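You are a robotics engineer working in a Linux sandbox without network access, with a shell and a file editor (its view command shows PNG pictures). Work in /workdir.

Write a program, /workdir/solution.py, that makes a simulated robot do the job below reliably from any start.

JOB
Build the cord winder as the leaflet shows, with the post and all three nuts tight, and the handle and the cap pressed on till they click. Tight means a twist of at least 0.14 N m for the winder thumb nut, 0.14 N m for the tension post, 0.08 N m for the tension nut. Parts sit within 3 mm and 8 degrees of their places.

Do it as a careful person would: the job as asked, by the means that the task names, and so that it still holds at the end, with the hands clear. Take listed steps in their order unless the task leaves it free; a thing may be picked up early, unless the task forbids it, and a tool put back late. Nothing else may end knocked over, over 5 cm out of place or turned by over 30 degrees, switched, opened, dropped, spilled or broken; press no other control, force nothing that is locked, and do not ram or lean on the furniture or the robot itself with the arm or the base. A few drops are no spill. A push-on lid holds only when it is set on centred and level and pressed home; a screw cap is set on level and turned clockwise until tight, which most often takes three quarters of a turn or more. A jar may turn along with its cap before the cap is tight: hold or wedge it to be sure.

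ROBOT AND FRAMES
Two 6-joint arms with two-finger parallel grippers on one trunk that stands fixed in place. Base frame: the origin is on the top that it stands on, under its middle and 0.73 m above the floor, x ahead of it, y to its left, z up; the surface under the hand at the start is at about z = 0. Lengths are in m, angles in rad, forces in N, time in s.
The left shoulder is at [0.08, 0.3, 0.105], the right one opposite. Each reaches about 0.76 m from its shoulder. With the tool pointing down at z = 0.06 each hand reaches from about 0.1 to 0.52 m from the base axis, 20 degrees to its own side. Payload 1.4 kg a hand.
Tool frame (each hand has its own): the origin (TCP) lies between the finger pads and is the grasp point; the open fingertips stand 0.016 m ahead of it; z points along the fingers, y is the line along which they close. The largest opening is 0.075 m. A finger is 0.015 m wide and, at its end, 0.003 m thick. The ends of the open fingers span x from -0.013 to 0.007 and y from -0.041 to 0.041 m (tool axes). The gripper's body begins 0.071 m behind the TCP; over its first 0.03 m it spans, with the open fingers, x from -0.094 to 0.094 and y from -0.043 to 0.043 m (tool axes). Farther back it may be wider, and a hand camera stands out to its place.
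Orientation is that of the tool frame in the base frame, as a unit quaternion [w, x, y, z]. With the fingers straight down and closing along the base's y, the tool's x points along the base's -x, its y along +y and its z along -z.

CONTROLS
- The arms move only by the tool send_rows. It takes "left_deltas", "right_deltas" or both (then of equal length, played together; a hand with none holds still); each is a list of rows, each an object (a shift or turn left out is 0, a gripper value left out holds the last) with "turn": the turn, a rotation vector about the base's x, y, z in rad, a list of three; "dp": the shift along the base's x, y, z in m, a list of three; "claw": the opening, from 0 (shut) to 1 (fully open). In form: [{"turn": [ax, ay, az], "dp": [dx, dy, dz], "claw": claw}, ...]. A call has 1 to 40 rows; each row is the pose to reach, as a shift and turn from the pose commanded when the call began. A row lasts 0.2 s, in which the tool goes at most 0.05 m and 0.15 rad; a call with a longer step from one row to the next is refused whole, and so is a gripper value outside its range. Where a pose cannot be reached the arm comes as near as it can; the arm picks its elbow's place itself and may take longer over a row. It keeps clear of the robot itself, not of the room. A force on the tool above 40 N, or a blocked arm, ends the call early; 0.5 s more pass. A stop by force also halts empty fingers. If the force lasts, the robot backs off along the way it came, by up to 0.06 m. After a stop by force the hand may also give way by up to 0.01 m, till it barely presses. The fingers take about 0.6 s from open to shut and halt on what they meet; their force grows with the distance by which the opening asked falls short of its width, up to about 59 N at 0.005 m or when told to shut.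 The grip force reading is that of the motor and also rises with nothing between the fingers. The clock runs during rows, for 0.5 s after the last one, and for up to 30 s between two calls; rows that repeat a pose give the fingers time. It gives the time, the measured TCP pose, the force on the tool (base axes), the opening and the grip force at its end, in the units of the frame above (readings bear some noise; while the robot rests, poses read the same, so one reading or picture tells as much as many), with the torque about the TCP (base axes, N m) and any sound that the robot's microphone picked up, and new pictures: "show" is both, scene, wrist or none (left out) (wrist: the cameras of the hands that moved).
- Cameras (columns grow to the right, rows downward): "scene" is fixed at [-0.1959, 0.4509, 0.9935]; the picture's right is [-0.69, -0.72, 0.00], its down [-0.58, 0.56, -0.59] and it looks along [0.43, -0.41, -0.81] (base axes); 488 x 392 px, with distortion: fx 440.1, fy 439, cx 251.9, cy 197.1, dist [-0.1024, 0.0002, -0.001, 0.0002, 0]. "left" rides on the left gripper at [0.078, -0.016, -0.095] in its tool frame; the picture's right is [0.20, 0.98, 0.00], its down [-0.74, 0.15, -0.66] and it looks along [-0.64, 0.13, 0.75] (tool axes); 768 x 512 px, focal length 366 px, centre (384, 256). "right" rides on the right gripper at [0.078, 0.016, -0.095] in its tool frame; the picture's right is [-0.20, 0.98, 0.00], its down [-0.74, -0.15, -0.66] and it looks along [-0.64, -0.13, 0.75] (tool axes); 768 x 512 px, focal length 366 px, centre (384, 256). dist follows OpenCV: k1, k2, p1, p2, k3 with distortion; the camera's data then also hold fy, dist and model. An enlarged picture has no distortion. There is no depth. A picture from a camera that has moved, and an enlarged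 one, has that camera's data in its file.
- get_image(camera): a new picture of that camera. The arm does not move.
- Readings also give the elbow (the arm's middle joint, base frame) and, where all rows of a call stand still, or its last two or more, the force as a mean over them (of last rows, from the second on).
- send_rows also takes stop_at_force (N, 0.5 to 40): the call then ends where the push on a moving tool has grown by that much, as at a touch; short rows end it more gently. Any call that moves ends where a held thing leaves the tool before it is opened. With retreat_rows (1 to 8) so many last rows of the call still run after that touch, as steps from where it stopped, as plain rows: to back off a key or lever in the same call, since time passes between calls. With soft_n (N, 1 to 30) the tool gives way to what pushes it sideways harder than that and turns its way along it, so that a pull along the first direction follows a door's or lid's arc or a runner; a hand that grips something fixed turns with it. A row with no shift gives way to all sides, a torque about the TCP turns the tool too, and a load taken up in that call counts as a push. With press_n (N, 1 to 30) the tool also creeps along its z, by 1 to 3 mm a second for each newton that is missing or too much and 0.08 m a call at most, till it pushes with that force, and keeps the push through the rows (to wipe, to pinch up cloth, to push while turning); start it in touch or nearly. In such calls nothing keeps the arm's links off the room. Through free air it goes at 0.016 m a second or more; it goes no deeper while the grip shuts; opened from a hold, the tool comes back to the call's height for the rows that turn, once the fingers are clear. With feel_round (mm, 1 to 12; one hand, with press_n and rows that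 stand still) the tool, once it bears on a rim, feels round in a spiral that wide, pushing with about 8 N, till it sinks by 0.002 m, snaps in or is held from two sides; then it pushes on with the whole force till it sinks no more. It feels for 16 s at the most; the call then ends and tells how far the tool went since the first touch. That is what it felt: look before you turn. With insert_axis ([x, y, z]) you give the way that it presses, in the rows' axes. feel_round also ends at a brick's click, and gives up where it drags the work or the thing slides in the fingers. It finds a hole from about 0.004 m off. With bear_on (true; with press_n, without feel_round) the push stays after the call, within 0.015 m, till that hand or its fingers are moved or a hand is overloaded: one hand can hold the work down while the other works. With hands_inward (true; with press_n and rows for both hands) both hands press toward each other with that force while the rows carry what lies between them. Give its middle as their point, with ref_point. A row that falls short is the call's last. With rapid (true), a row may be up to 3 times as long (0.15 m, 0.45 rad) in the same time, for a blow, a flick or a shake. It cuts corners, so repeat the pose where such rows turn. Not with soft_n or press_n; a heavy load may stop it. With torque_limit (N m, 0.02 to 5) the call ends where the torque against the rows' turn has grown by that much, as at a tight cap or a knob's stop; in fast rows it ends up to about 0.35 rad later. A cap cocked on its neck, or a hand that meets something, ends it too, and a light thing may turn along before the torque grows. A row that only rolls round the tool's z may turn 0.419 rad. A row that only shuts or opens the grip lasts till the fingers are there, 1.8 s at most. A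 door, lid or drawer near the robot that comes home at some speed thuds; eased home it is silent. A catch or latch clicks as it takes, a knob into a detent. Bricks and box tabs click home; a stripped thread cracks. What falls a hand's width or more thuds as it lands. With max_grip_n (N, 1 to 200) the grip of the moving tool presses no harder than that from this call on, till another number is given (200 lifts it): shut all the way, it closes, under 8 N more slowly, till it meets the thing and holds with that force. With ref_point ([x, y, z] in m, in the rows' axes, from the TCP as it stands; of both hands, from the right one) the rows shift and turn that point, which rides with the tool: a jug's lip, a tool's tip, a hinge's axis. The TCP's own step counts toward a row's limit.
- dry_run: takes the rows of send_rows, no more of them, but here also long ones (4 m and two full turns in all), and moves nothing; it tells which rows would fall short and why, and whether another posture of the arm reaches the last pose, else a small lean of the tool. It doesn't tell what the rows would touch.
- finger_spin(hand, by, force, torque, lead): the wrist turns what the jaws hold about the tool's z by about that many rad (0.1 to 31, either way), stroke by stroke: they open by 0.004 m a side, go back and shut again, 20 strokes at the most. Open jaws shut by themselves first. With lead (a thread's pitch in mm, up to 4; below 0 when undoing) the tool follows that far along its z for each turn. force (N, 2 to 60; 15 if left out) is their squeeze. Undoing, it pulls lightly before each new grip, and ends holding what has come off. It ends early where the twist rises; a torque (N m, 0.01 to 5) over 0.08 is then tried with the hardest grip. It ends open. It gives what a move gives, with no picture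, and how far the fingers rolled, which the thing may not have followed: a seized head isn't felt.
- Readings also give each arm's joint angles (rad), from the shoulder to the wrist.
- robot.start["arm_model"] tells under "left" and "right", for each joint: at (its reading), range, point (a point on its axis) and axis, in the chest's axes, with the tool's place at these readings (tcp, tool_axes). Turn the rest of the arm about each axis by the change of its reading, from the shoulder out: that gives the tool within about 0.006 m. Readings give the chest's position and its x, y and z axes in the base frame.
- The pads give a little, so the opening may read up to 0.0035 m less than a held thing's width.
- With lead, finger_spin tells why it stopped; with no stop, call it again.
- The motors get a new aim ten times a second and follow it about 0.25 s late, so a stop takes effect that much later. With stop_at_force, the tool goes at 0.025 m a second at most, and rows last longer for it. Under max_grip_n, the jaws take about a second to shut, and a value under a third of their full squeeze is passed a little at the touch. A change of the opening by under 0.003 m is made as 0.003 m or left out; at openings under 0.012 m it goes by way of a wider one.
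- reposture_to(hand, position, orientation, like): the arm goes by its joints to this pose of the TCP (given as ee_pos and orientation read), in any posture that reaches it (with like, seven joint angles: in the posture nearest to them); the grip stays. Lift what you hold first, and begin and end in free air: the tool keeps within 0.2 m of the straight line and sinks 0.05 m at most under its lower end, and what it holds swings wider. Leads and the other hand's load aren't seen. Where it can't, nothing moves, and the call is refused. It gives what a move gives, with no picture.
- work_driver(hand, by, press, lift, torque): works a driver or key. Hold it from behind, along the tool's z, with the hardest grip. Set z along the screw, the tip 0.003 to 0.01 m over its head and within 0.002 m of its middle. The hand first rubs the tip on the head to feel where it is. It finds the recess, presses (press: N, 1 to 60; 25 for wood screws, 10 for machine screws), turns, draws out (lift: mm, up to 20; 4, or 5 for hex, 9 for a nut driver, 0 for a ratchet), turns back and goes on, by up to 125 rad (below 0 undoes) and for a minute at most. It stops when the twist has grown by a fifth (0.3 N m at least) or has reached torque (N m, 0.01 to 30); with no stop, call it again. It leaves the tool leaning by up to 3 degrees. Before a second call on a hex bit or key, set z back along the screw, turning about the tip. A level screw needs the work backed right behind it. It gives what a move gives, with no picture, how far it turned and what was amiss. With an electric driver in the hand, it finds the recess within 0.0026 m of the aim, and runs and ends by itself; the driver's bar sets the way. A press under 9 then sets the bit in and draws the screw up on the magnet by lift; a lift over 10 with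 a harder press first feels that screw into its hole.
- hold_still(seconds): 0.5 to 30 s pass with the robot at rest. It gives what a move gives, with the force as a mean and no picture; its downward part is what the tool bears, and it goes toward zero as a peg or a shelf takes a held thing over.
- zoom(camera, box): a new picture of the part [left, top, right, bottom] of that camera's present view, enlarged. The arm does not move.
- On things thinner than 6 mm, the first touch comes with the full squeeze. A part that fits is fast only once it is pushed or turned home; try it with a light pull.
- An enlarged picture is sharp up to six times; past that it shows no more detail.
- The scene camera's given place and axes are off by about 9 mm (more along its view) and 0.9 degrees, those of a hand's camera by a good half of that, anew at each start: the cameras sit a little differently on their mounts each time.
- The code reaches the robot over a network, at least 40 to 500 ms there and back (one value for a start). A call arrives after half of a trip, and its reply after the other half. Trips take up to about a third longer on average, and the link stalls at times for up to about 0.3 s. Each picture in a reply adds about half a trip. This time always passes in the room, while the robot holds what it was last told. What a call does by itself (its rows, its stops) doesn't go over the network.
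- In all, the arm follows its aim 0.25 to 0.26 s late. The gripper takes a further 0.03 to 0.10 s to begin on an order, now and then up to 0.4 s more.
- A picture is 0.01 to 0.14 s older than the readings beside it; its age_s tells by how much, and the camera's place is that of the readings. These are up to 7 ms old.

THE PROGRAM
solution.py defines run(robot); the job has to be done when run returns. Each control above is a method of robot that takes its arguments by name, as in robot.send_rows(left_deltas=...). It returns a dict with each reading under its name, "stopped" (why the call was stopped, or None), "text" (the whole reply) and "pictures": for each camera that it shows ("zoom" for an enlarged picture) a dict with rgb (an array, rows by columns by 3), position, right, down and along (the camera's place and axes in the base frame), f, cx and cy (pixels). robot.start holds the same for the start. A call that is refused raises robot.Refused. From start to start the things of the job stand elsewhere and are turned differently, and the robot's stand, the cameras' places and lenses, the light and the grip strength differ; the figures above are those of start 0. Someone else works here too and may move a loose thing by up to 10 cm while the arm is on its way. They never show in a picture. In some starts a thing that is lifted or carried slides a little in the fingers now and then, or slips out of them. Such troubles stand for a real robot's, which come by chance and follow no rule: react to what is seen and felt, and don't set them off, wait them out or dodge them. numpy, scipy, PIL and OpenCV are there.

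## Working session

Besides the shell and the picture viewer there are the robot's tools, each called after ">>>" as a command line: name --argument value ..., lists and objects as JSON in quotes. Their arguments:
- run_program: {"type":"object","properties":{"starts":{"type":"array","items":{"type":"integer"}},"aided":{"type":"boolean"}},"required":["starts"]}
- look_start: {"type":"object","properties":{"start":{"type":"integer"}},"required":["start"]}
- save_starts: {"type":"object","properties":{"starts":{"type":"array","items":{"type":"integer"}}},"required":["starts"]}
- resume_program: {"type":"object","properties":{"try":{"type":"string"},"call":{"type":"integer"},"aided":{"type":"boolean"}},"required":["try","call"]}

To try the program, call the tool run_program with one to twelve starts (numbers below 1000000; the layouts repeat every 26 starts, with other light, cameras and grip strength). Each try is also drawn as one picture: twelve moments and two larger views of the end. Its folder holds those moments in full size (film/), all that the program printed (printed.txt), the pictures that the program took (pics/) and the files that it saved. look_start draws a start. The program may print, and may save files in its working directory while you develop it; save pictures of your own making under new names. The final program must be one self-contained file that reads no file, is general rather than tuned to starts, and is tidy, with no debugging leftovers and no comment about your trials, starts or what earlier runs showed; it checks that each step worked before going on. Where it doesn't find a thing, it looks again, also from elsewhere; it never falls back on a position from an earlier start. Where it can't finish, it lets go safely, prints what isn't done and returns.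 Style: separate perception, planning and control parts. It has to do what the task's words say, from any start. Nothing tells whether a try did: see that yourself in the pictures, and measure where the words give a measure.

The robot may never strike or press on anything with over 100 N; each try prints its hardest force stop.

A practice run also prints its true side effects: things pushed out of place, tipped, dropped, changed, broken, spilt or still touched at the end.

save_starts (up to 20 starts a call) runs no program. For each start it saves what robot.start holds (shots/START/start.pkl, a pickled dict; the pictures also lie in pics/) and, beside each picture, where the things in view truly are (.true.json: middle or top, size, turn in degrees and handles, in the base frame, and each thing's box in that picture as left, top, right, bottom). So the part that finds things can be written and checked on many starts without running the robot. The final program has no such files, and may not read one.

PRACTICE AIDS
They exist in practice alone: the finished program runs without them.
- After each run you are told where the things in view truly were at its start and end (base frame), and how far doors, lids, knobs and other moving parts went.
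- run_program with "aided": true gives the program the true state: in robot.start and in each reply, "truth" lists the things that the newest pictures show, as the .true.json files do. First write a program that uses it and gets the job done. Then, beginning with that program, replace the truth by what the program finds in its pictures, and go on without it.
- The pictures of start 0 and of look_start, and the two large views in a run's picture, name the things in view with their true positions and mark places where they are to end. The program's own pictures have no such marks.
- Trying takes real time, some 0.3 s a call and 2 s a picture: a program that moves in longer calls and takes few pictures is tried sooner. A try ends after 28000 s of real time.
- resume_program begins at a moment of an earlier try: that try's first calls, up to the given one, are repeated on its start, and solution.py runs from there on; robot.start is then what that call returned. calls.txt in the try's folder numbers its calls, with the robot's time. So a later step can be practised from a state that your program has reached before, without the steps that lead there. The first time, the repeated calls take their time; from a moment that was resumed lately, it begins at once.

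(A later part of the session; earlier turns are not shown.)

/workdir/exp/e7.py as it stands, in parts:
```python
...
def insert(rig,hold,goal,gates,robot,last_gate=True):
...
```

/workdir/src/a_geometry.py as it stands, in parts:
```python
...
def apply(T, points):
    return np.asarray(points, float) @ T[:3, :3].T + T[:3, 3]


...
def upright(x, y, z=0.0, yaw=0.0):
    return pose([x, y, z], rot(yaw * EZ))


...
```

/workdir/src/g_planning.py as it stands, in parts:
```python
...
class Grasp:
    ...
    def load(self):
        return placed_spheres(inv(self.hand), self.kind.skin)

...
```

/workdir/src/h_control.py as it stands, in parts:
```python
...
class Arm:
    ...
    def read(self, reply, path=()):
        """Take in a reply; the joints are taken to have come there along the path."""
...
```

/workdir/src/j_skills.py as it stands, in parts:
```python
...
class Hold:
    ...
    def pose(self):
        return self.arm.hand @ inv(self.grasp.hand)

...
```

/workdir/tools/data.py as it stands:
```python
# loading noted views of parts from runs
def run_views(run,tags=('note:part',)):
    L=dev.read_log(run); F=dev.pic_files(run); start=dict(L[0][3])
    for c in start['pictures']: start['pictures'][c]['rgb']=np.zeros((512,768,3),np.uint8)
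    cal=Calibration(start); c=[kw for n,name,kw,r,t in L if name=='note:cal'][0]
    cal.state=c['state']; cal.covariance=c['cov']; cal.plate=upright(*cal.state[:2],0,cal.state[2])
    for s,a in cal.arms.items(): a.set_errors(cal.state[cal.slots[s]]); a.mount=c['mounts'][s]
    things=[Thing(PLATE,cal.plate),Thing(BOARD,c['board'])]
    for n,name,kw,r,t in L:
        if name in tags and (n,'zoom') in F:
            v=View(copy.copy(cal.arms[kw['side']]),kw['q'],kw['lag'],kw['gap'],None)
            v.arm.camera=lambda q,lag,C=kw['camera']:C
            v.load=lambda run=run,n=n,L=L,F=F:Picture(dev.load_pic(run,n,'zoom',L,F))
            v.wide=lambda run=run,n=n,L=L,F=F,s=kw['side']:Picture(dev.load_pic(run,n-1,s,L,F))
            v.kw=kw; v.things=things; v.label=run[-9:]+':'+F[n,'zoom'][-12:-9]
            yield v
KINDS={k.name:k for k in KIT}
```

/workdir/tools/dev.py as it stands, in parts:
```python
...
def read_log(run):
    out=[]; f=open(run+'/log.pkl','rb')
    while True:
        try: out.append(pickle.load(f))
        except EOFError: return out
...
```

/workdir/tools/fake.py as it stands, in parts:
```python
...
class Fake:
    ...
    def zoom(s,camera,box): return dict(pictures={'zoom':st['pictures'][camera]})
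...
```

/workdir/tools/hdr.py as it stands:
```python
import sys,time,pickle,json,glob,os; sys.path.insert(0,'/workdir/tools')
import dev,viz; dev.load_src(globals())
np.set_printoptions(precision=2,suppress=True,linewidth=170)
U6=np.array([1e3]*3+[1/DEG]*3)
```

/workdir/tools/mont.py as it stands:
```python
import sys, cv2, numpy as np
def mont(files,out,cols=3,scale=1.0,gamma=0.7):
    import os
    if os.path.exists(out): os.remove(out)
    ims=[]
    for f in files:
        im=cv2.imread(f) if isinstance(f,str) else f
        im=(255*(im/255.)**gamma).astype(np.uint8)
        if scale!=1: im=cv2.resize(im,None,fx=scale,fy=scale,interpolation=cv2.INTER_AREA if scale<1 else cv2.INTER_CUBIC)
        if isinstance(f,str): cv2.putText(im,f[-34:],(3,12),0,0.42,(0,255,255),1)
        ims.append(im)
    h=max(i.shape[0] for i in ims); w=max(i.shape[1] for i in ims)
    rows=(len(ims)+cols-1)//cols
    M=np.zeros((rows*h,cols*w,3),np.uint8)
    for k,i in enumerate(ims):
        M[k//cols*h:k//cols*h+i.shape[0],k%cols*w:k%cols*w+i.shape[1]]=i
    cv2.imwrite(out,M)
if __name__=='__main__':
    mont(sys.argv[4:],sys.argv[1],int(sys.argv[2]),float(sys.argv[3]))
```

```bash
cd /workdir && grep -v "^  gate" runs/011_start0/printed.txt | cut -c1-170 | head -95
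```

```text
reel pinion
 inspect reel pinion sup 0.70 tilt 0.1 z 0.0
 plan 3.0 ('right', 16) 
  hover lean 17 gap 14.4 [-0.5  0.4 -0.1 -0.1  0.   0.1] true mid z 140 est 140.7 tilt 0 yaw 150
  on true mid z 51 est 51.4 tilt 1 yaw 150 [ 0.2 -0.3  6.2] 
  after sup 0.70 vis 0.96 [ 0.2  0.   0.   0.  -0.  -0.3] ([0.016, 0.086], 0)
idler gear
 inspect idler gear sup 0.77 tilt 0.2 z 0.1
 plan 2.5 ('right', 8) 
  hover lean 8 gap 18.7 [ 0.1  0.1  0.   0.1 -0.  -0. ] true mid z 61 est 61.1 tilt 0 yaw -144
  on true mid z 26 est 25.9 tilt 1 yaw -149 [1.1 0.1 5.6] 
  after sup 0.66 vis 0.95 [-0.6  0.   0.2 -0.1 -0.3 13.3] ([0.016, 0.036], 0)
crank wheel
 inspect crank wheel sup 0.73 tilt 0.0 z 0.4
 plan 2.8 ('left', 8) 
  hover lean 8 gap 25.2 [ 1.1 -0.1  0.6 -0.1  0.1 -0. ] true mid z 102 est 102.1 tilt 1 yaw -90
  on true mid z 47 est 47.3 tilt 1 yaw -93 [ 0.4 -1.   3.2] 
  after sup 0.74 vis 0.98 [-0.9 -0.2 -0.4  0.1 -0.   0.4] ([0.016, 0.078], 0)
crank handle
 inspect crank handle sup 0.70 tilt 90.0 z -0.3
 plan 7.4 ('left', 49) 
  crank 0.71129304 0.48 [-0.55 -0.45  0.99 -0.    0.31  0.22]
  hover lean 49 gap 17.8 [-0.3 -0.2  0.5  0.   0.   0. ] true mid z 107 est 106.3 tilt 0 yaw -178
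  on true mid z 78 est 77.9 tilt 1 yaw -178 [ 0.7 -1.4  0.7] 
  released true mid z 73 est 111.8 tilt 0 yaw -179
  regrasped true mid z 72 est 76.6 tilt 1 yaw -179
press 8 [ 1.4 -0.6  8. ] 57.64 
press 15 [ 0.7 -0.6 11.8] 56.99 
press 22 [ 0.9  0.2 17.4] 55.56 snap
  pressed true mid z 71 est 73.4 tilt 1 yaw -179
  after sup 0.46 vis 1.00 [ 1.2 -0.1 -0.6  0.  -0.2 -0.8] ([0.054, 0.09], 0)
idler cap
 inspect idler cap sup 0.87 tilt 0.2 z 0.6
 plan 2.6 ('right', 8) 
  hover lean 8 gap 16.8 [ 0.4 -0.3  0.2  0.  -0.1 -0. ] true mid z 53 est 54.2 tilt 1 yaw -117
  on true mid z 43 est 44.1 tilt 0 yaw -117 [-0.1  0.7  6.2] 
press 8 [0.8 0.7 8.1] 38.25 
press 15 [-0.6 -1.  14.1] 37.52 
press 22 [ 1.4  1.2 16.9] 36.39 snap
  pressed true mid z 42 est 41.9 tilt 0 yaw -117
  after sup 0.85 vis 1.00 [-1.1 -0.7  1.5 -0.   0.  -1.8] ([0.037, 0.048], 0)
thumb nut on the crank wheel
 inspect thumb nut sup 0.54 tilt 0.2 z 0.2
 plan 3.4 ('right', 8) 
  hover lean 8 gap 23.0 [ 0.3  0.1  0.4  0.1 -0.1 -0. ] true mid z 80 est 79.3 tilt 1 yaw -31
  on true mid z 68 est 67.6 tilt 0 yaw -30 [1.3 0.4 0.1] 
 arcs [[-6.3  -5.2 ]
 [-5.1  -4.4 ]
 [-2.25  1.9 ]
 [ 4.05  6.1 ]
 [ 6.2   6.25]] leaflet
  back true mid z 68 est 64.7 tilt 0 yaw -27 [-0.2  1.   2.5] [-0.01 -0.05 -0.09]
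  stroke 0 true mid z 67 est 64.3 tilt 0 yaw 96 [0.9 0.1 3. ] [-0.01 -0.07  0.03] [  4.  -9.  14.  -0.   2. -10.] gap 22.8 
  stroke 1 true mid z 66 est 62.1 tilt 0 yaw -144 [1.2 0.5 2.2] [ 0.03 -0.02  0.04] [ 2. -9. 13.  2. -4. -7.] gap 23.0 
  stroke 2 true mid z 66 est 62.0 tilt 0 yaw -24 [1.9 0.6 0.8] [ 0.03 -0.14  0.04] [  2. -14.  11.  -3.   5.  -7.] gap 22.8 
  stroke 3 true mid z 65 est 63.0 tilt 0 yaw 97 [1.5 1.  0.9] [ 0.02 -0.13  0.03] [  4. -14.  15.  -8.   3.  -8.] gap 22.8 
  stroke 4 true mid z 64 est 62.3 tilt 0 yaw -143 [ 2.4 -0.2 -0.7] [0.02 0.15 0.03] [  3. -11.   8.   0.   3.  -8.] gap 22.8 
  stroke 5 true mid z 64 est 62.6 tilt 0 yaw -23 [1.4 1.4 2.3] [-0.03 -0.02 -0.01] [  3.  -8.   5.   4.   3. -12.] gap 22.8 
  stroke 6 true mid z 63 est 63.0 tilt 0 yaw 97 [ 2.1 -1.2  1.6] [ 0.03 -0.05  0.04] [  3. -11.  10.  -3.   2. -10.] gap 22.8 
  stroke 7 true mid z 62 est 62.3 tilt 0 yaw -142 [-0.4 -2.5  2.4] [ 0.07 -0.14  0.07] [  4. -15.  12.  -2.  -2. -12.] gap 22.8 
  stroke 8 true mid z 62 est 62.0 tilt 0 yaw -20 [ 1.7 -0.1  0.9] [ 0.02 -0.11  0.21] [  3. -18.  16.  -4.   4. -28.] gap 22.8 
  stroke 9 true mid z 62 est 63.0 tilt 0 yaw -21 [3.  2.  1.5] [0.   0.05 0.13] [  8. -15.  15.  -7.  -0. -26.] gap 23.0 
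  twist 0.05 turned -0.0 true mid z 62 est 65.2 tilt 0 yaw -21 [-0.9 -0.1  0.1] [-0.04 -0.02  0.16] 
  twist 0.1 turned -0.0 true mid z 62 est 65.3 tilt 0 yaw -21 [-0.1  0.1  0.2] [-0.08 -0.03  0.23] 
  twist 0.15 turned 0.0 true mid z 62 est 65.3 tilt 0 yaw -21 [-0.3  0.4 -0.1] [-0.02  0.    0.24] 
  twist 0.2 turned 0.0 true mid z 62 est 65.3 tilt 0 yaw -21 [ 0.5 -0.5  0.9] [-0.03  0.    0.21] 
  twist 0.25 turned -0.0 true mid z 62 est 65.3 tilt 0 yaw -22 [ 0.1  1.4 -0.2] [-0.05 -0.04  0.24] 
  twist 0.3 turned -0.3 true mid z 62 est 65.3 tilt 0 yaw -22 [-0.2  1.8  0.7] [-0.09 -0.06  0.22] 
  after sup 0.63 vis 1.00 [ 0.1  0.1 -0.6 -0.2  0.1  0.3] ([0.055, 0.069], 0)
drive flange
 inspect drive flange sup 0.66 tilt 0.4 z 0.0
 plan 2.6 ('right', 8) 
  hover lean 8 gap 26.6 [-0.2  0.2 -0.2  0.   0.1 -0.1] true mid z 112 est 111.1 tilt 0 yaw -1
  on true mid z 36 est 35.4 tilt 0 yaw 24 [ 0.3 -1.5  3. ] 
  after sup 0.56 vis 0.81 [ 0.5 -0.4 -0.1  0.7  0.6 46.2] ([0.03, 0.042], 0)
reel core
 inspect reel core sup 0.78 tilt 0.2 z 0.4
 plan 2.7 ('right', 8) 
  hover lean 7 gap 33.4 [ 0.6 -0.6  0.3 -0.  -0.  -0.1] true mid z 128 est 127.6 tilt 1 yaw 169
  on true mid z 58 est 57.9 tilt 0 yaw 168 [-1.4  0.1  2.1] 
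  after sup 0.77 vis 0.92 [-0.8 -1.5  2.3  0.2 -0.4  1.5] ([0.036, 0.08], 0)
top flange
 inspect top flange sup 0.91 tilt 0.1 z -0.2
 plan 2.6 ('right', 8) 
  hover lean 8 gap 55.0 [ 0.1 -0.   0.  -0.  -0.   0. ] true mid z 111 est 110.3 tilt 1 yaw -140
  on true mid z 80 est 79.1 tilt 0 yaw -140 [0.7 0.4 6.2] 
  after sup 0.92 vis 0.93 [-0.5 -0.   2.1  0.1 -0.3  0.2] ([0.074, 0.086], 0)
thumb nut on the reel
 inspect thumb nut sup 0.72 tilt 0.1 z 12.1
 plan 2.6 ('right', 8) 
  hover lean 8 gap 22.8 [ 0.  -0.  -0.2 -0.  -0.   0. ] true mid z 112 est 111.7 tilt 0 yaw 11
  on true mid z 100 est 100.0 tilt 0 yaw 12 [1.7 1.2 5.1] 
 arcs [[-6.3  -4.2 ]
 [-2.15  2.1 ]
 [ 4.15  6.25]] leaflet
```

```bash
cd /workdir && for s in 5 10; do echo == $s; head -14 runs/011_start$s/printed.txt | cut -c1-170; done; echo == 4; grep -v "^  gate" runs/011_start4/printed.txt | cut -c1-150 | sed -n '12,34p'; ls runs/011_start0/pics | head -70 | tr '\n' ' '
```

```text
== 5
 inspect tension post sup 0.65 tilt 90.1 z 13.8
tension post
 inspect tension post sup 0.48 tilt 90.0 z -0.2
 plan 8.2 ('right', 53) 
  hover lean 53 gap 16.8 [-0.5 -1.   0.1 -0.2  0.1 -0.2] true mid z 55 est 53.1 tilt 1 yaw -141
  gate 8.1 try 0 [-0.5 -1.1  7.1] [2.1 1.7 6.1] [-0.6 -0.4  3.6] true mid z 49 est 47.1 tilt 1 yaw -140
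  gate 8.1 try 1 [ 0.1 -1.5  6.7] [2.  1.  6.3] [-0.9 -0.4  3.7] true mid z 49 est 47.2 tilt 1 yaw -140
  gate 8.1 try 2 [-1.1  0.4  8.6] [2.  0.8 6.3] [-0.1  0.3  2.4] true mid z 49 est 47.3 tilt 1 yaw -141
  gate 8.1 try 3 [-0.1 -0.4  8.9] [-0.5  0.6  2.3] [-3.3 -0.7  4.5] true mid z 45 est 43.3 tilt 0 yaw -140
  on true mid z 45 est 43.3 tilt 0 yaw -140 [-3.3 -0.7  4.5] 
  released true mid z 45 est 77.1 tilt 0 yaw -140
  regrasped true mid z 45 est 42.8 tilt 0 yaw -140
 arcs [[-6.3  -3.65]
 [-3.   -2.7 ]
== 10
tension post
 inspect tension post sup 0.53 tilt 89.9 z -0.2
 plan 6.7 ('right', 44) 
  hover lean 43 gap 17.0 [ 0.1 -0.3 -0.2 -0.  -0.1  0. ] true mid z 60 est 58.0 tilt 1 yaw -81
  gate 8.1 try 0 [ 0.3 -1.2 10.8] [ 1.  -0.3  5.7] [0.5 0.5 2.5] true mid z 49 est 46.4 tilt 1 yaw -81
  gate 8.1 try 1 [-2.2 -1.3  7.9] [0.2 0.3 3.8] [-0.9  0.4 -0.3] true mid z 47 est 44.5 tilt 1 yaw -80
  on true mid z 47 est 44.5 tilt 1 yaw -80 [-0.9  0.4 -0.3] 
  released true mid z 45 est 76.2 tilt 0 yaw -80
  regrasped true mid z 45 est 43.7 tilt 0 yaw -80
 arcs [[-6.3  -3.4 ]
 [-2.8  -2.5 ]
 [-0.3   2.9 ]
 [ 3.5   3.8 ]
 [ 6.    6.25]] own
== 4
  stroke 1 true mid z 66 est 63.7 tilt 0 yaw 79 [-1.2 -1.4  4.9] [0.03 0.   0.06] [ 11.  -1.   9.  13.  -9. -17.] gap 22.6 
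  stroke 2 true mid z 66 est 62.4 tilt 0 yaw -159 [-0.2  0.6  0.7] [-0.07 -0.01  0.02] [  9. -12.   7.  12.  -1. -22.] gap 22.9 
  stroke 3 true mid z 65 est 62.9 tilt 0 yaw -40 [ 0.3 -0.9  0.4] [-0.02 -0.06  0.05] [  2. -14.  12.   8.   4. -12.] gap 22.9 
  stroke 4 true mid z 64 est 63.0 tilt 0 yaw 81 [ 2.1 -1.8  0.3] [-0.04  0.05  0.05] [  7.  -8.   7.  12.  -2. -14.] gap 22.9 
  stroke 5 true mid z 64 est 62.6 tilt 0 yaw -161 [ 1.4 -1.5  0.5] [0.04 0.1  0.02] [ 4. -7.  5. 12.  5. -6.] gap 22.6 
  stroke 6 true mid z 63 est 62.8 tilt 0 yaw -40 [ 2.4 -1.6  0.3] [-0.02  0.    0.01] [  8. -10.   7.  12.  -2. -17.] gap 22.9 
  stroke 7 true mid z 62 est 62.6 tilt 0 yaw 81 [0.6 0.1 0.3] [-0.08 -0.07  0.07] [  8. -12.   7.  14.  -5. -15.] gap 22.9 
  stroke 8 true mid z 62 est 62.8 tilt 0 yaw -154 [ 1.4 -1.2  1.2] [-0.06 -0.08  0.12] [  8. -12.  10.  10.   4. -29.] gap 22.9 
  stroke 9 true mid z 62 est 63.1 tilt 0 yaw -154 [ 0.7 -2.5  0.3] [0.04 0.02 0.14] [  8. -14.  14.   2.   9. -19.] gap 22.9 
  twist 0.05 turned -0.0 true mid z 62 est 63.5 tilt 0 yaw -154 [1.  0.4 1.1] [-0.01  0.04  0.11] 
  twist 0.1 turned -0.0 true mid z 62 est 63.5 tilt 0 yaw -154 [0.7 0.5 0.8] [-0.01  0.09  0.09] 
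  twist 0.15 turned -0.1 true mid z 62 est 63.5 tilt 0 yaw -154 [-0.1  0.2  0.1] [0.02 0.03 0.19] 
  twist 0.2 turned 0.0 true mid z 62 est 63.5 tilt 0 yaw -154 [-0.2  0.5 -0.5] [0.01 0.05 0.16] 
  twist 0.25 turned -0.1 true mid z 62 est 63.5 tilt 0 yaw -154 [-0.6  0.4  0.9] [-0.02  0.02  0.19] 
  twist 0.3 turned -0.1 true mid z 62 est 63.5 tilt 0 yaw -154 [0.1 0.2 0.3] [0.01 0.05 0.21] 
  twist 0.4 turned -1.3 true mid z 62 est 63.5 tilt 0 yaw -156 [-0.2  0.7 -0.2] [0.   0.03 0.27] 
  twist 0.5 turned -2.1 true mid z 62 est 63.5 tilt 0 yaw -157 [-0.7  1.3 -0.2] [-0.03  0.08  0.25] 
  twist 0.65 turned -3.9 true mid z 62 est 63.5 tilt 0 yaw -161 [-0.2 -0.4 -0.2] [0.03 0.02 0.26] 
  twist 0.8 turned -3.2 true mid z 62 est 63.4 tilt 0 yaw -163 [-0.3 -0.1  0.5] [0.04 0.   0.56] 
  twist 1 turned -4.8 true mid z 62 est 63.3 tilt 0 yaw -163 [-0.9 -0.2  2.2] [0.09 0.01 0.5 ] 
  twist 1.3 turned -10.8 true mid z 62 est 63.4 tilt 0 yaw -162 [-2.1  0.1  0.6] [ 0.17 -0.1   0.22] 
  after sup 0.67 vis 1.00 [ 0.  -0.2 -1.   0.   0.1  0.1] ([0.055, 0.069], 0)
thumb nut on the reel
000_left.json 000_left.png 000_right.json 000_right.png 000_scene.json 000_scene.png 005_right.json 005_right.png 008_right.json 008_right.png 011_right.json 011_right.png 013_right.json 013_right.png 016_right.json 016_right.png 019_right.json 019_right.png 023_right.json 023_right.png 026_right.json 026_right.png 030_right.json 030_right.png 033_right.json 033_right.png 037_left.json 037_left.png 040_left.json 040_left.png 043_left.json 043_left.png 045_left.json 045_left.png 049_left.json 049_left.png 053_left.json 053_left.png 057_left.json 057_left.png 060_left.json 060_left.png 064_left.json 064_left.png 068_left.json 068_left.png 072_right.json 072_right.png 073_zoom.json 073_zoom.png 074_zoom.json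 074_zoom.png 075_zoom.json 075_zoom.png 076_zoom.json 076_zoom.png 077_zoom.json 077_zoom.png 078_zoom.json 078_zoom.png 079_zoom.json 079_zoom.png 080_zoom.json 080_zoom.png 083_right.json 083_right.png 084_zoom.json 084_zoom.png 086_right.json 086_right.png 
```

```bash
cd /workdir && python3 tools/mont.py v/leaf.png 2 0.8 runs/011_start0/pics/07[3-6]_zoom.png && python3 tools/mont.py v/leaf2.png 2 0.8 runs/011_start0/pics/07[7-9]_zoom.png runs/011_start0/pics/080_zoom.png; ls runs/011_start0/film
```

```text
00_0s.png
01_44s.png
02_85s.png
03_122s.png
04_175s.png
05_246s.png
06_341s.png
07_470s.png
08_648s.png
09_762s.png
10_899s.png
11_1056s.png
```

View /workdir/v/leaf.png

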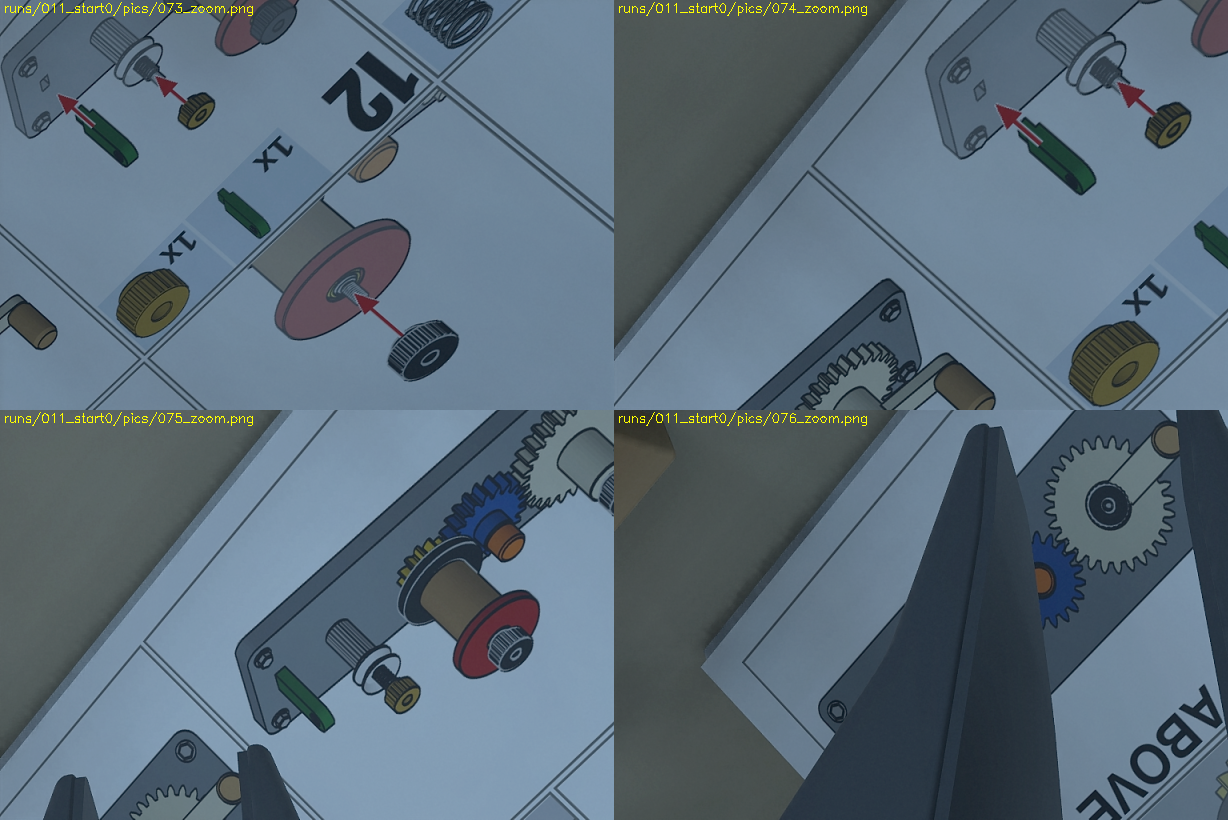

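View /workdir/v/leaf2.png

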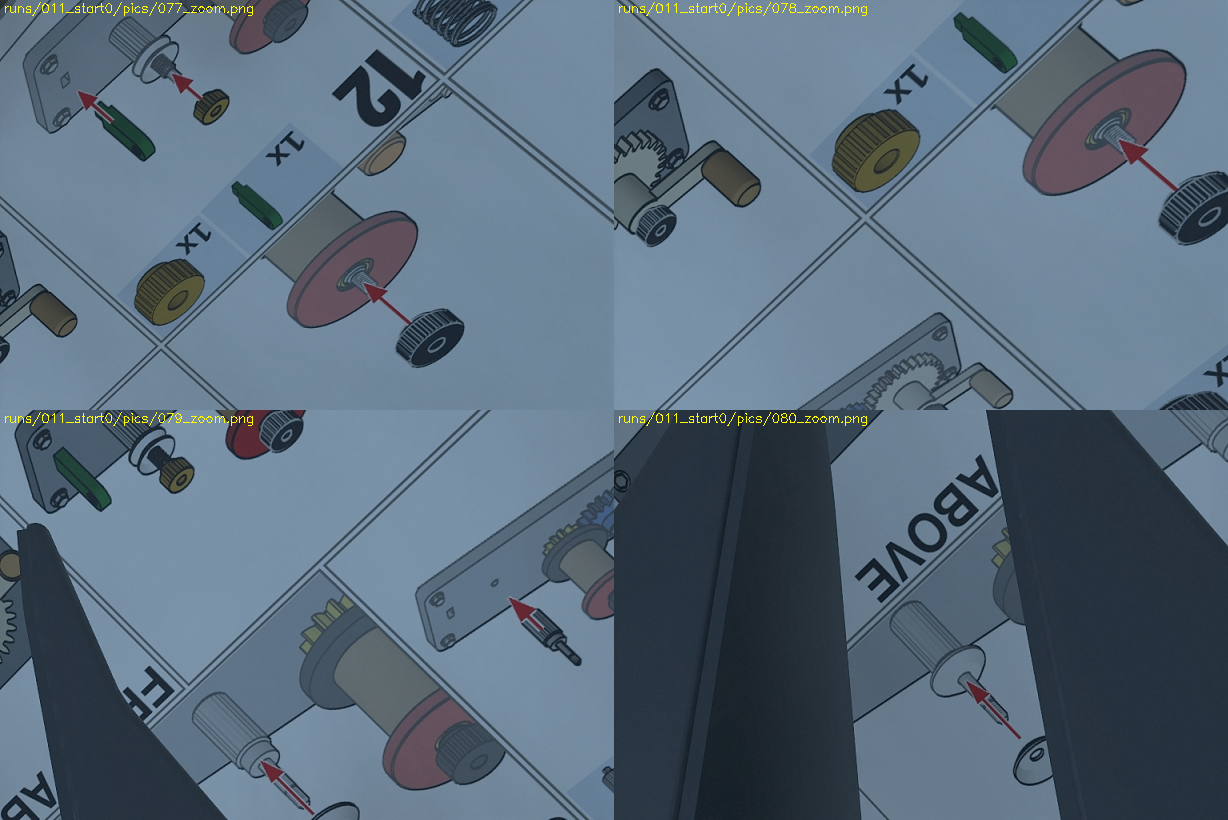

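```bash
cd /workdir && for s in 3 4 5 10; do ls runs/011_start$s/pics/*zoom.png | sed 's/.*pics.//;s/_zoom.png//' | tr '\n' ' '; echo; done; tail -12 runs/011_start5/calls.txt | cut -c1-260; python3 - <<'E'
import sys,glob; sys.path.insert(0,'tools'); from mont import mont
z=lambda s:sorted(glob.glob(f'runs/011_start{s}/pics/*zoom.png'))
mont([z(5)[5],z(5)[-1],z(10)[2],z(10)[-2],z(10)[-1],z(4)[-1]],'v/f.png',3,0.6)
E
```

```text
075 
069 072 084 094 099 108 228 232 235 242 354 358 361 
071 075 083 092 095 103 233 236 239 
074 077 089 201 204 208 217 228 231 234 244 254 257 261 
196 411.5 s get_image
197 411.9 s zoom
198 414.8 s send_rows
199 415.0 s get_image
200 415.3 s zoom
201 417.8 s send_rows
202 417.9 s get_image
203 418.2 s zoom
204 420.0 s send_rows
205 421.7 s send_rows
206 423.8 s send_rows
207 424.6 s send_rows
```

View /workdir/v/f.png

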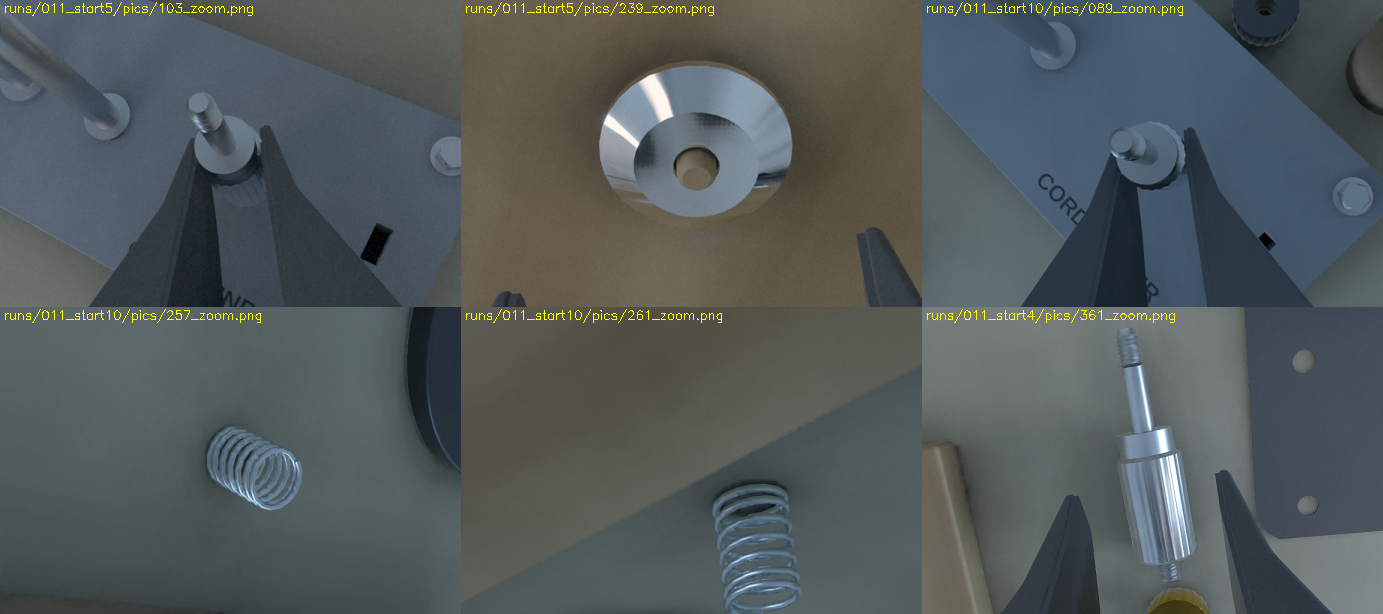

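```bash
cd /workdir && cat > tools/t10.py <<'E'
exec(open('/workdir/tools/hdr.py').read()); exec(open('tools/data.py').read()); exec(open('exp/common.py').read())
np.set_printoptions(suppress=True,linewidth=200,precision=1)
def tail(run,n0,side):
    for n,name,kw,r,t in dev.read_log(run):
        if n>=n0 and name=='send_rows':
            rows=kw[side+'_deltas']; print(n,len(rows),'claw',rows[0].get('claw'),{k:v for k,v in kw.items() if 'deltas' not in k},np.array(r[side+'_ee_pos'])*1e3,r[side+'_contact_force'],r[side+'_finger_gap'],r[side+'_finger_force'],r['stopped'])
tail('runs/011_start5',201,'right'); print(); tail('runs/011_start4',318,'right')
for s in (10,2,11,0,5):
    run=f'runs/011_start{s}'; truth=pickle.load(open('v/truth.pkl','rb'))[s]
    tb=[upright(*th['centre'][:2],0,th['yaw']*DEG) for th in truth if 'board' in th['name']][0]
    for v in run_views(run):
        G=v.things[1].pose@inv(tb); k=KINDS[v.kw['name']]; T=v.kw['camera']@v.kw['fit']; c=np.array(v.kw['truth']['centre'])
        print(s,k.name[:14].ljust(14),v.side,'r %.2f'%np.linalg.norm((c-v.arm.kinematics.origin)[:2]),(apply(T,k.mesh.centre)-apply(G,c))*1e3,(apply(T,k.mesh.centre)-c)*1e3)
E
python3 tools/t10.py
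```

```text
201 6 claw 0.5466666666666667 {} [ 303.8 -483.5   69.9] [-0.1, 1.0, -0.2] 0.0406 0.1 None
204 5 claw None {} [ 305.8 -487.9   50.7] [-0.2, 1.3, 1.3] 0.0406 0.1 None
205 5 claw None {} [ 306.6 -486.2   33.5] [0.1, -0.3, 0.5] 0.0406 0.0 None
206 1 claw 0.0 {'max_grip_n': 12} [ 306.4 -485.9   36.5] [-1.3, 1.9, 3.7] 0.0186 3.7 None
207 1 claw None {} [ 305.8 -486.1   37.7] [-1.1, 0.6, -0.9] 0.0052 1.9 stopped in row 1 (right hand): the held thing left the tool; the commanded pose is now the measured one

318 1 claw None {} [ 139.9 -231.7   50.1] [2.2, 0.7, 0.7] 0.0307 0.1 None
319 1 claw None {} [ 139.9 -231.6   50. ] [0.9, 0.2, 0.1] 0.0307 0.0 None
320 6 claw None {} [ 143.3 -233.7   40.7] [4.8, 7.0, 7.7] 0.0307 0.1 None
321 4 claw None {} [ 142.6 -233.1   40.8] [5.8, 5.4, 5.0] 0.0307 0.1 None
322 4 claw None {} [ 141.7 -236.3   42.3] [3.4, 3.9, 5.4] 0.0307 0.0 None
323 4 claw None {} [ 141.4 -237.1   42.2] [3.0, 2.6, 5.1] 0.0307 0.0 None
324 1 claw 0.0 {'max_grip_n': 45} [ 141.7 -237.    42. ] [3.0, 2.2, 3.9] 0.0 38.8 None
325 1 claw None {} [ 144.3 -237.7   55.1] [-2.1, -0.9, -0.8] 0.0 38.4 None
326 1 claw 0.33333333333333337 {'max_grip_n': 200} [ 144.3 -237.3   55.1] [-1.0, -0.3, -2.3] 0.0252 0.0 None
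327 8 claw None {} [ 147.4 -224.4  103.7] [0.3, -1.3, 0.0] 0.0252 0.0 None
10 tension post   right r 0.40 [-0.5 -1.3 -0.2] [-20.1  -5.4  -0.2]
10 tension disc   right r 0.43 [ 1.8 -0.2  0. ] [-16.9  -4.5   0. ]
10 tension disc   right r 0.48 [-1.4 -1.4  0.5] [-20.4  -6.1   0.5]
10 tension spring right r 0.63 [ 3.1 -3.2 -0.5] [-15.2  -8.9  -0.5]
2 tension spring right r 0.38 [-1.4  0.3  0.6] [7.4 1.6 0.6]
2 reel pinion    right r 0.43 [-1.1  1.3 -0.3] [ 6.9  2.1 -0.3]
2 idler gear     right r 0.35 [-2.1  0.6 -0.1] [ 6.1  1.  -0.1]
2 crank wheel    right r 0.23 [-2.1 -1.2 -0. ] [ 6.6 -0.6 -0. ]
2 crank handle   right r 0.23 [-1.  -0.8  0.3] [ 7.5 -0.6  0.3]
2 crank handle   right r 0.23 [-1.8  0.5  0.5] [6.7 0.7 0.5]
2 idler cap      left r 0.31 [-1.3  1.4  0.4] [7.  1.7 0.4]
2 thumb nut      right r 0.58 [-1.2 -0.5  0.2] [8.5 1.4 0.2]
2 drive flange   right r 0.26 [-1.2 -0.8 -0.3] [ 8.   0.2 -0.3]
2 reel core      right r 0.28 [-1.3 -0.6 -0.1] [ 7.5  0.4 -0.1]
2 top flange     right r 0.36 [-1.5 -1.  -0.4] [ 8.5  0.2 -0.4]
2 thumb nut      right r 0.29 [-1.  -1.2 -0.1] [ 8.4 -0.1 -0.1]
11 reel pinion    left r 0.18 [-4.2  0.1 -0.2] [ 6.5 -3.6 -0.2]
11 drive flange   right r 0.47 [-3.2  2.5 -0.1] [ 5.1 -7.9 -0.1]
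11 reel core      right r 0.30 [-2.2 -2.1 -0.4] [  1.5 -11.3  -0.4]
11 top flange     right r 0.64 [ 0.4 -1.1 -0.1] [  3.8 -14.9  -0.1]
11 thumb nut      right r 0.28 [-0.1  0.3 -1.3] [ 6.1 -8.2 -1.3]
0 reel pinion    right r 0.41 [ 2.4  1.1 -0.2] [ 2.4 -1.8 -0.2]
0 idler gear     right r 0.35 [ 1.8  1.5 -0.1] [ 2.4  0.6 -0.1]
0 crank wheel    left r 0.31 [3.4 1.  0.3] [ 6.6 -1.8  0.3]
0 crank handle   left r 0.13 [-0.1  1.4  0.2] [1.6 0.3 0.2]
0 idler cap      left r 0.32 [1.9 0.6 0.2] [ 2.8 -1.7  0.2]
0 thumb nut      right r 0.38 [ 1.4 -0.2  0.2] [-1.3 -3.6  0.2]
0 drive flange   right r 0.31 [ 1.1 -0.3 -0.1] [-0.7 -3.1 -0.1]
0 reel core      right r 0.17 [0.1 0.2 0.1] [-3.  -0.9  0.1]
0 top flange     right r 0.38 [ 1.   0.  -0.3] [-3.3 -2.2 -0.3]
0 thumb nut      right r 0.35 [ -47.7 -430.8  -42.9] [ -47.7 -433.   -42.9]
5 tension post   right r 0.27 [-0.6  0.5 -0.3] [12.4  4.2 -0.3]
5 tension post   right r 0.26 [-0.1 -1.2 -0.2] [14.6  1.2 -0.2]
5 tension disc   right r 0.31 [-0.5 -0.8 -0.2] [13.8  2.7 -0.2]
```

```bash
cd /workdir && ls -la . src exp tools runs | head -120 && wc -l src/*.py exp/*.py
```

```text
.:
total 56
drwxr-xr-x 10 agent agent 4096 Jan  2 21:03 .
drwxr-xr-x 22 root  root  4096 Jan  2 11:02 ..
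drwxr-xr-x  2 agent agent 4096 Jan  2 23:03 exp
drwxr-xr-x  2 agent agent 4096 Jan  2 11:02 pics
drwxr-xr-x 37 agent agent 4096 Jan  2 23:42 runs
drwxr-xr-x 15 agent agent 4096 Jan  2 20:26 shots
-rw-r--r--  1 agent agent 9521 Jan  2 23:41 solution.py
drwxr-xr-x  2 agent agent 4096 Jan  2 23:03 src
drwxr-xr-x  3 agent agent 4096 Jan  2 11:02 start0
drwxr-xr-x  3 agent agent 4096 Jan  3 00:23 tools
drwxr-xr-x  2 agent agent 4096 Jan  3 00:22 v

exp:
total 56
drwxr-xr-x  2 agent agent 4096 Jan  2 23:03 .
drwxr-xr-x 10 agent agent 4096 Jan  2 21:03 ..
-rw-r--r--  1 agent agent 1899 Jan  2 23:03 common.py
-rw-r--r--  1 agent agent  781 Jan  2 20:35 e2.py
-rw-r--r--  1 agent agent 3672 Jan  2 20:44 e3.py
-rw-r--r--  1 agent agent  858 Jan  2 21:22 e4.py
-rw-r--r--  1 agent agent 2535 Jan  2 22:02 e5.py
-rw-r--r--  1 agent agent  892 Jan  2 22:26 e6.py
-rw-r--r--  1 agent agent 8246 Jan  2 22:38 e7.py
-rw-r--r--  1 agent agent 7520 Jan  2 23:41 e8.py
-rw-r--r--  1 agent agent 1337 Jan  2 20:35 raw.py

runs:
total 148
drwxr-xr-x 37 agent agent 4096 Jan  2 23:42 .
drwxr-xr-x 10 agent agent 4096 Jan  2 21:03 ..
drwxr-xr-x  3 agent agent 4096 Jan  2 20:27 002_start1
drwxr-xr-x  4 agent agent 4096 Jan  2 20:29 003_start5
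drwxr-xr-x  4 agent agent 4096 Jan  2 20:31 004_start0
drwxr-xr-x  4 agent agent 4096 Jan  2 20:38 005_start0
drwxr-xr-x  4 agent agent 4096 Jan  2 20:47 006_start0
drwxr-xr-x  4 agent agent 4096 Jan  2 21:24 007_start0
drwxr-xr-x  4 agent agent 4096 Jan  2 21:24 007_start1
drwxr-xr-x  4 agent agent 4096 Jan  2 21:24 007_start10
drwxr-xr-x  4 agent agent 4096 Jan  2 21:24 007_start11
drwxr-xr-x  4 agent agent 4096 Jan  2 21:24 007_start2
drwxr-xr-x  4 agent agent 4096 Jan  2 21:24 007_start3
drwxr-xr-x  4 agent agent 4096 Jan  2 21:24 007_start4
drwxr-xr-x  4 agent agent 4096 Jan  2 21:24 007_start5
drwxr-xr-x  4 agent agent 4096 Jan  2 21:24 007_start6
drwxr-xr-x  4 agent agent 4096 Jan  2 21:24 007_start7
drwxr-xr-x  4 agent agent 4096 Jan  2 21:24 007_start8
drwxr-xr-x  4 agent agent 4096 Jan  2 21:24 007_start9
drwxr-xr-x  4 agent agent 4096 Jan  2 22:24 008_start0
drwxr-xr-x  4 agent agent 4096 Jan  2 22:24 008_start11
drwxr-xr-x  4 agent agent 4096 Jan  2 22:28 009_start0
drwxr-xr-x  4 agent agent 4096 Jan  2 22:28 009_start27
drwxr-xr-x  4 agent agent 4096 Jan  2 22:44 010_start0
drwxr-xr-x  4 agent agent 4096 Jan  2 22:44 010_start11
drwxr-xr-x  4 agent agent 4096 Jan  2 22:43 010_start2
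drwxr-xr-x  4 agent agent 4096 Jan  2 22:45 010_start4
drwxr-xr-x  4 agent agent 4096 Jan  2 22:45 010_start7
drwxr-xr-x  4 agent agent 4096 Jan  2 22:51 010_start9
drwxr-xr-x  4 agent agent 4096 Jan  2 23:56 011_start0
drwxr-xr-x  4 agent agent 4096 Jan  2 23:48 011_start10
drwxr-xr-x  4 agent agent 4096 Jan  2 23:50 011_start11
drwxr-xr-x  4 agent agent 4096 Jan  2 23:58 011_start2
drwxr-xr-x  4 agent agent 4096 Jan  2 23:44 011_start3
drwxr-xr-x  4 agent agent 4096 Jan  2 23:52 011_start4
drwxr-xr-x  4 agent agent 4096 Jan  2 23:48 011_start5
drwxr-xr-x  4 agent agent 4096 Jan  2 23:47 011_start7

src:
total 148
drwxr-xr-x  2 agent agent  4096 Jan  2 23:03 .
drwxr-xr-x 10 agent agent  4096 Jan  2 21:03 ..
-rw-r--r--  1 agent agent  8884 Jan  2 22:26 a_geometry.py
-rw-r--r--  1 agent agent  8490 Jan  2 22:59 b_mesh.py
-rw-r--r--  1 agent agent 10378 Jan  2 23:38 c_models.py
-rw-r--r--  1 agent agent 10042 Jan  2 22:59 d_picture.py
-rw-r--r--  1 agent agent 10382 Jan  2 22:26 e_calibration.py
-rw-r--r--  1 agent agent 18014 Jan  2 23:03 f_finding.py
-rw-r--r--  1 agent agent 21854 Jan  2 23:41 g_planning.py
-rw-r--r--  1 agent agent  8708 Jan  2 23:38 h_control.py
-rw-r--r--  1 agent agent  5505 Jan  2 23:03 i_rig.py
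-rw-r--r--  1 agent agent  5491 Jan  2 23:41 j_skills.py
-rw-r--r--  1 agent agent  7042 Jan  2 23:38 k_job.py

tools:
total 172
drwxr-xr-x  3 agent agent 4096 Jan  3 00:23 .
drwxr-xr-x 10 agent agent 4096 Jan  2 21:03 ..
drwxr-xr-x  2 agent agent 4096 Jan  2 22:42 __pycache__
-rw-r--r--  1 agent agent 1221 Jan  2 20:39 an2.py
-rw-r--r--  1 agent agent 1095 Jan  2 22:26 an5.py
-rw-r--r--  1 agent agent 2174 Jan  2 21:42 board0.py
-rw-r--r--  1 agent agent 3147 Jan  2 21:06 calib0.py
-rw-r--r--  1 agent agent  494 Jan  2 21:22 chk4.py
-rw-r--r--  1 agent agent 1074 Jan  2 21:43 crops.py
-rw-r--r--  1 agent agent 1099 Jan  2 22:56 data.py
-rw-r--r--  1 agent agent 2397 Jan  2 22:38 dev.py
-rw-r--r--  1 agent agent 3225 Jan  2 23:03 fake.py
-rw-r--r--  1 agent agent 2624 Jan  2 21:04 fingers0.py
-rw-r--r--  1 agent agent 2777 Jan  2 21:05 fingers1.py
-rw-r--r--  1 agent agent 1322 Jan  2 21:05 fingers2.py
-rw-r--r--  1 agent agent  206 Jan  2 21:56 hdr.py
-rw-r--r--  1 agent agent  827 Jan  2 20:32 kin0.py
-rw-r--r--  1 agent agent  863 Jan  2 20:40 mont.py
-rw-r--r--  1 agent agent 2654 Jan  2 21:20 parts0.py
-rw-r--r--  1 agent agent 5269 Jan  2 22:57 parts1.py
-rw-r--r--  1 agent agent 2537 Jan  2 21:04 pfit.py
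-rw-r--r--  1 agent agent 1807 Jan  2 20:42 plate0.py
-rw-r--r--  1 agent agent  969 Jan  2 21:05 plate1.py
-rw-r--r--  1 agent agent  764 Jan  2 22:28 plot.py
-rw-r--r--  1 agent agent 4263 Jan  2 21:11 shapes.py
-rw-r--r--  1 agent agent  628 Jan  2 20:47 sheets.py
-rw-r--r--  1 agent agent  484 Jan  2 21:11 stiff.py
-rw-r--r--  1 agent agent 1728 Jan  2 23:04 surv.py
-rw-r--r--  1 agent agent  686 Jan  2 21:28 t1.py
-rw-r--r--  1 agent agent 1138 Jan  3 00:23 t10.py
-rw-r--r--  1 agent agent  837 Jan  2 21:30 t2.py
-rw-r--r--  1 agent agent  779 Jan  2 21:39 t3.py
-rw-r--r--  1 agent agent 1490 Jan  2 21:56 t4.py
   246 src/a_geometry.py
   167 src/b_mesh.py
   177 src/c_models.py
   194 src/d_picture.py
   199 src/e_calibration.py
   321 src/f_finding.py
   413 src/g_planning.py
   171 src/h_control.py
   114 src/i_rig.py
   118 src/j_skills.py
   132 src/k_job.py
    27 exp/common.py
    18 exp/e2.py
    52 exp/e3.py
    15 exp/e4.py
    36 exp/e5.py
    15 exp/e6.py
   101 exp/e7.py
    99 exp/e8.py
    25 exp/raw.py
  2640 total
```

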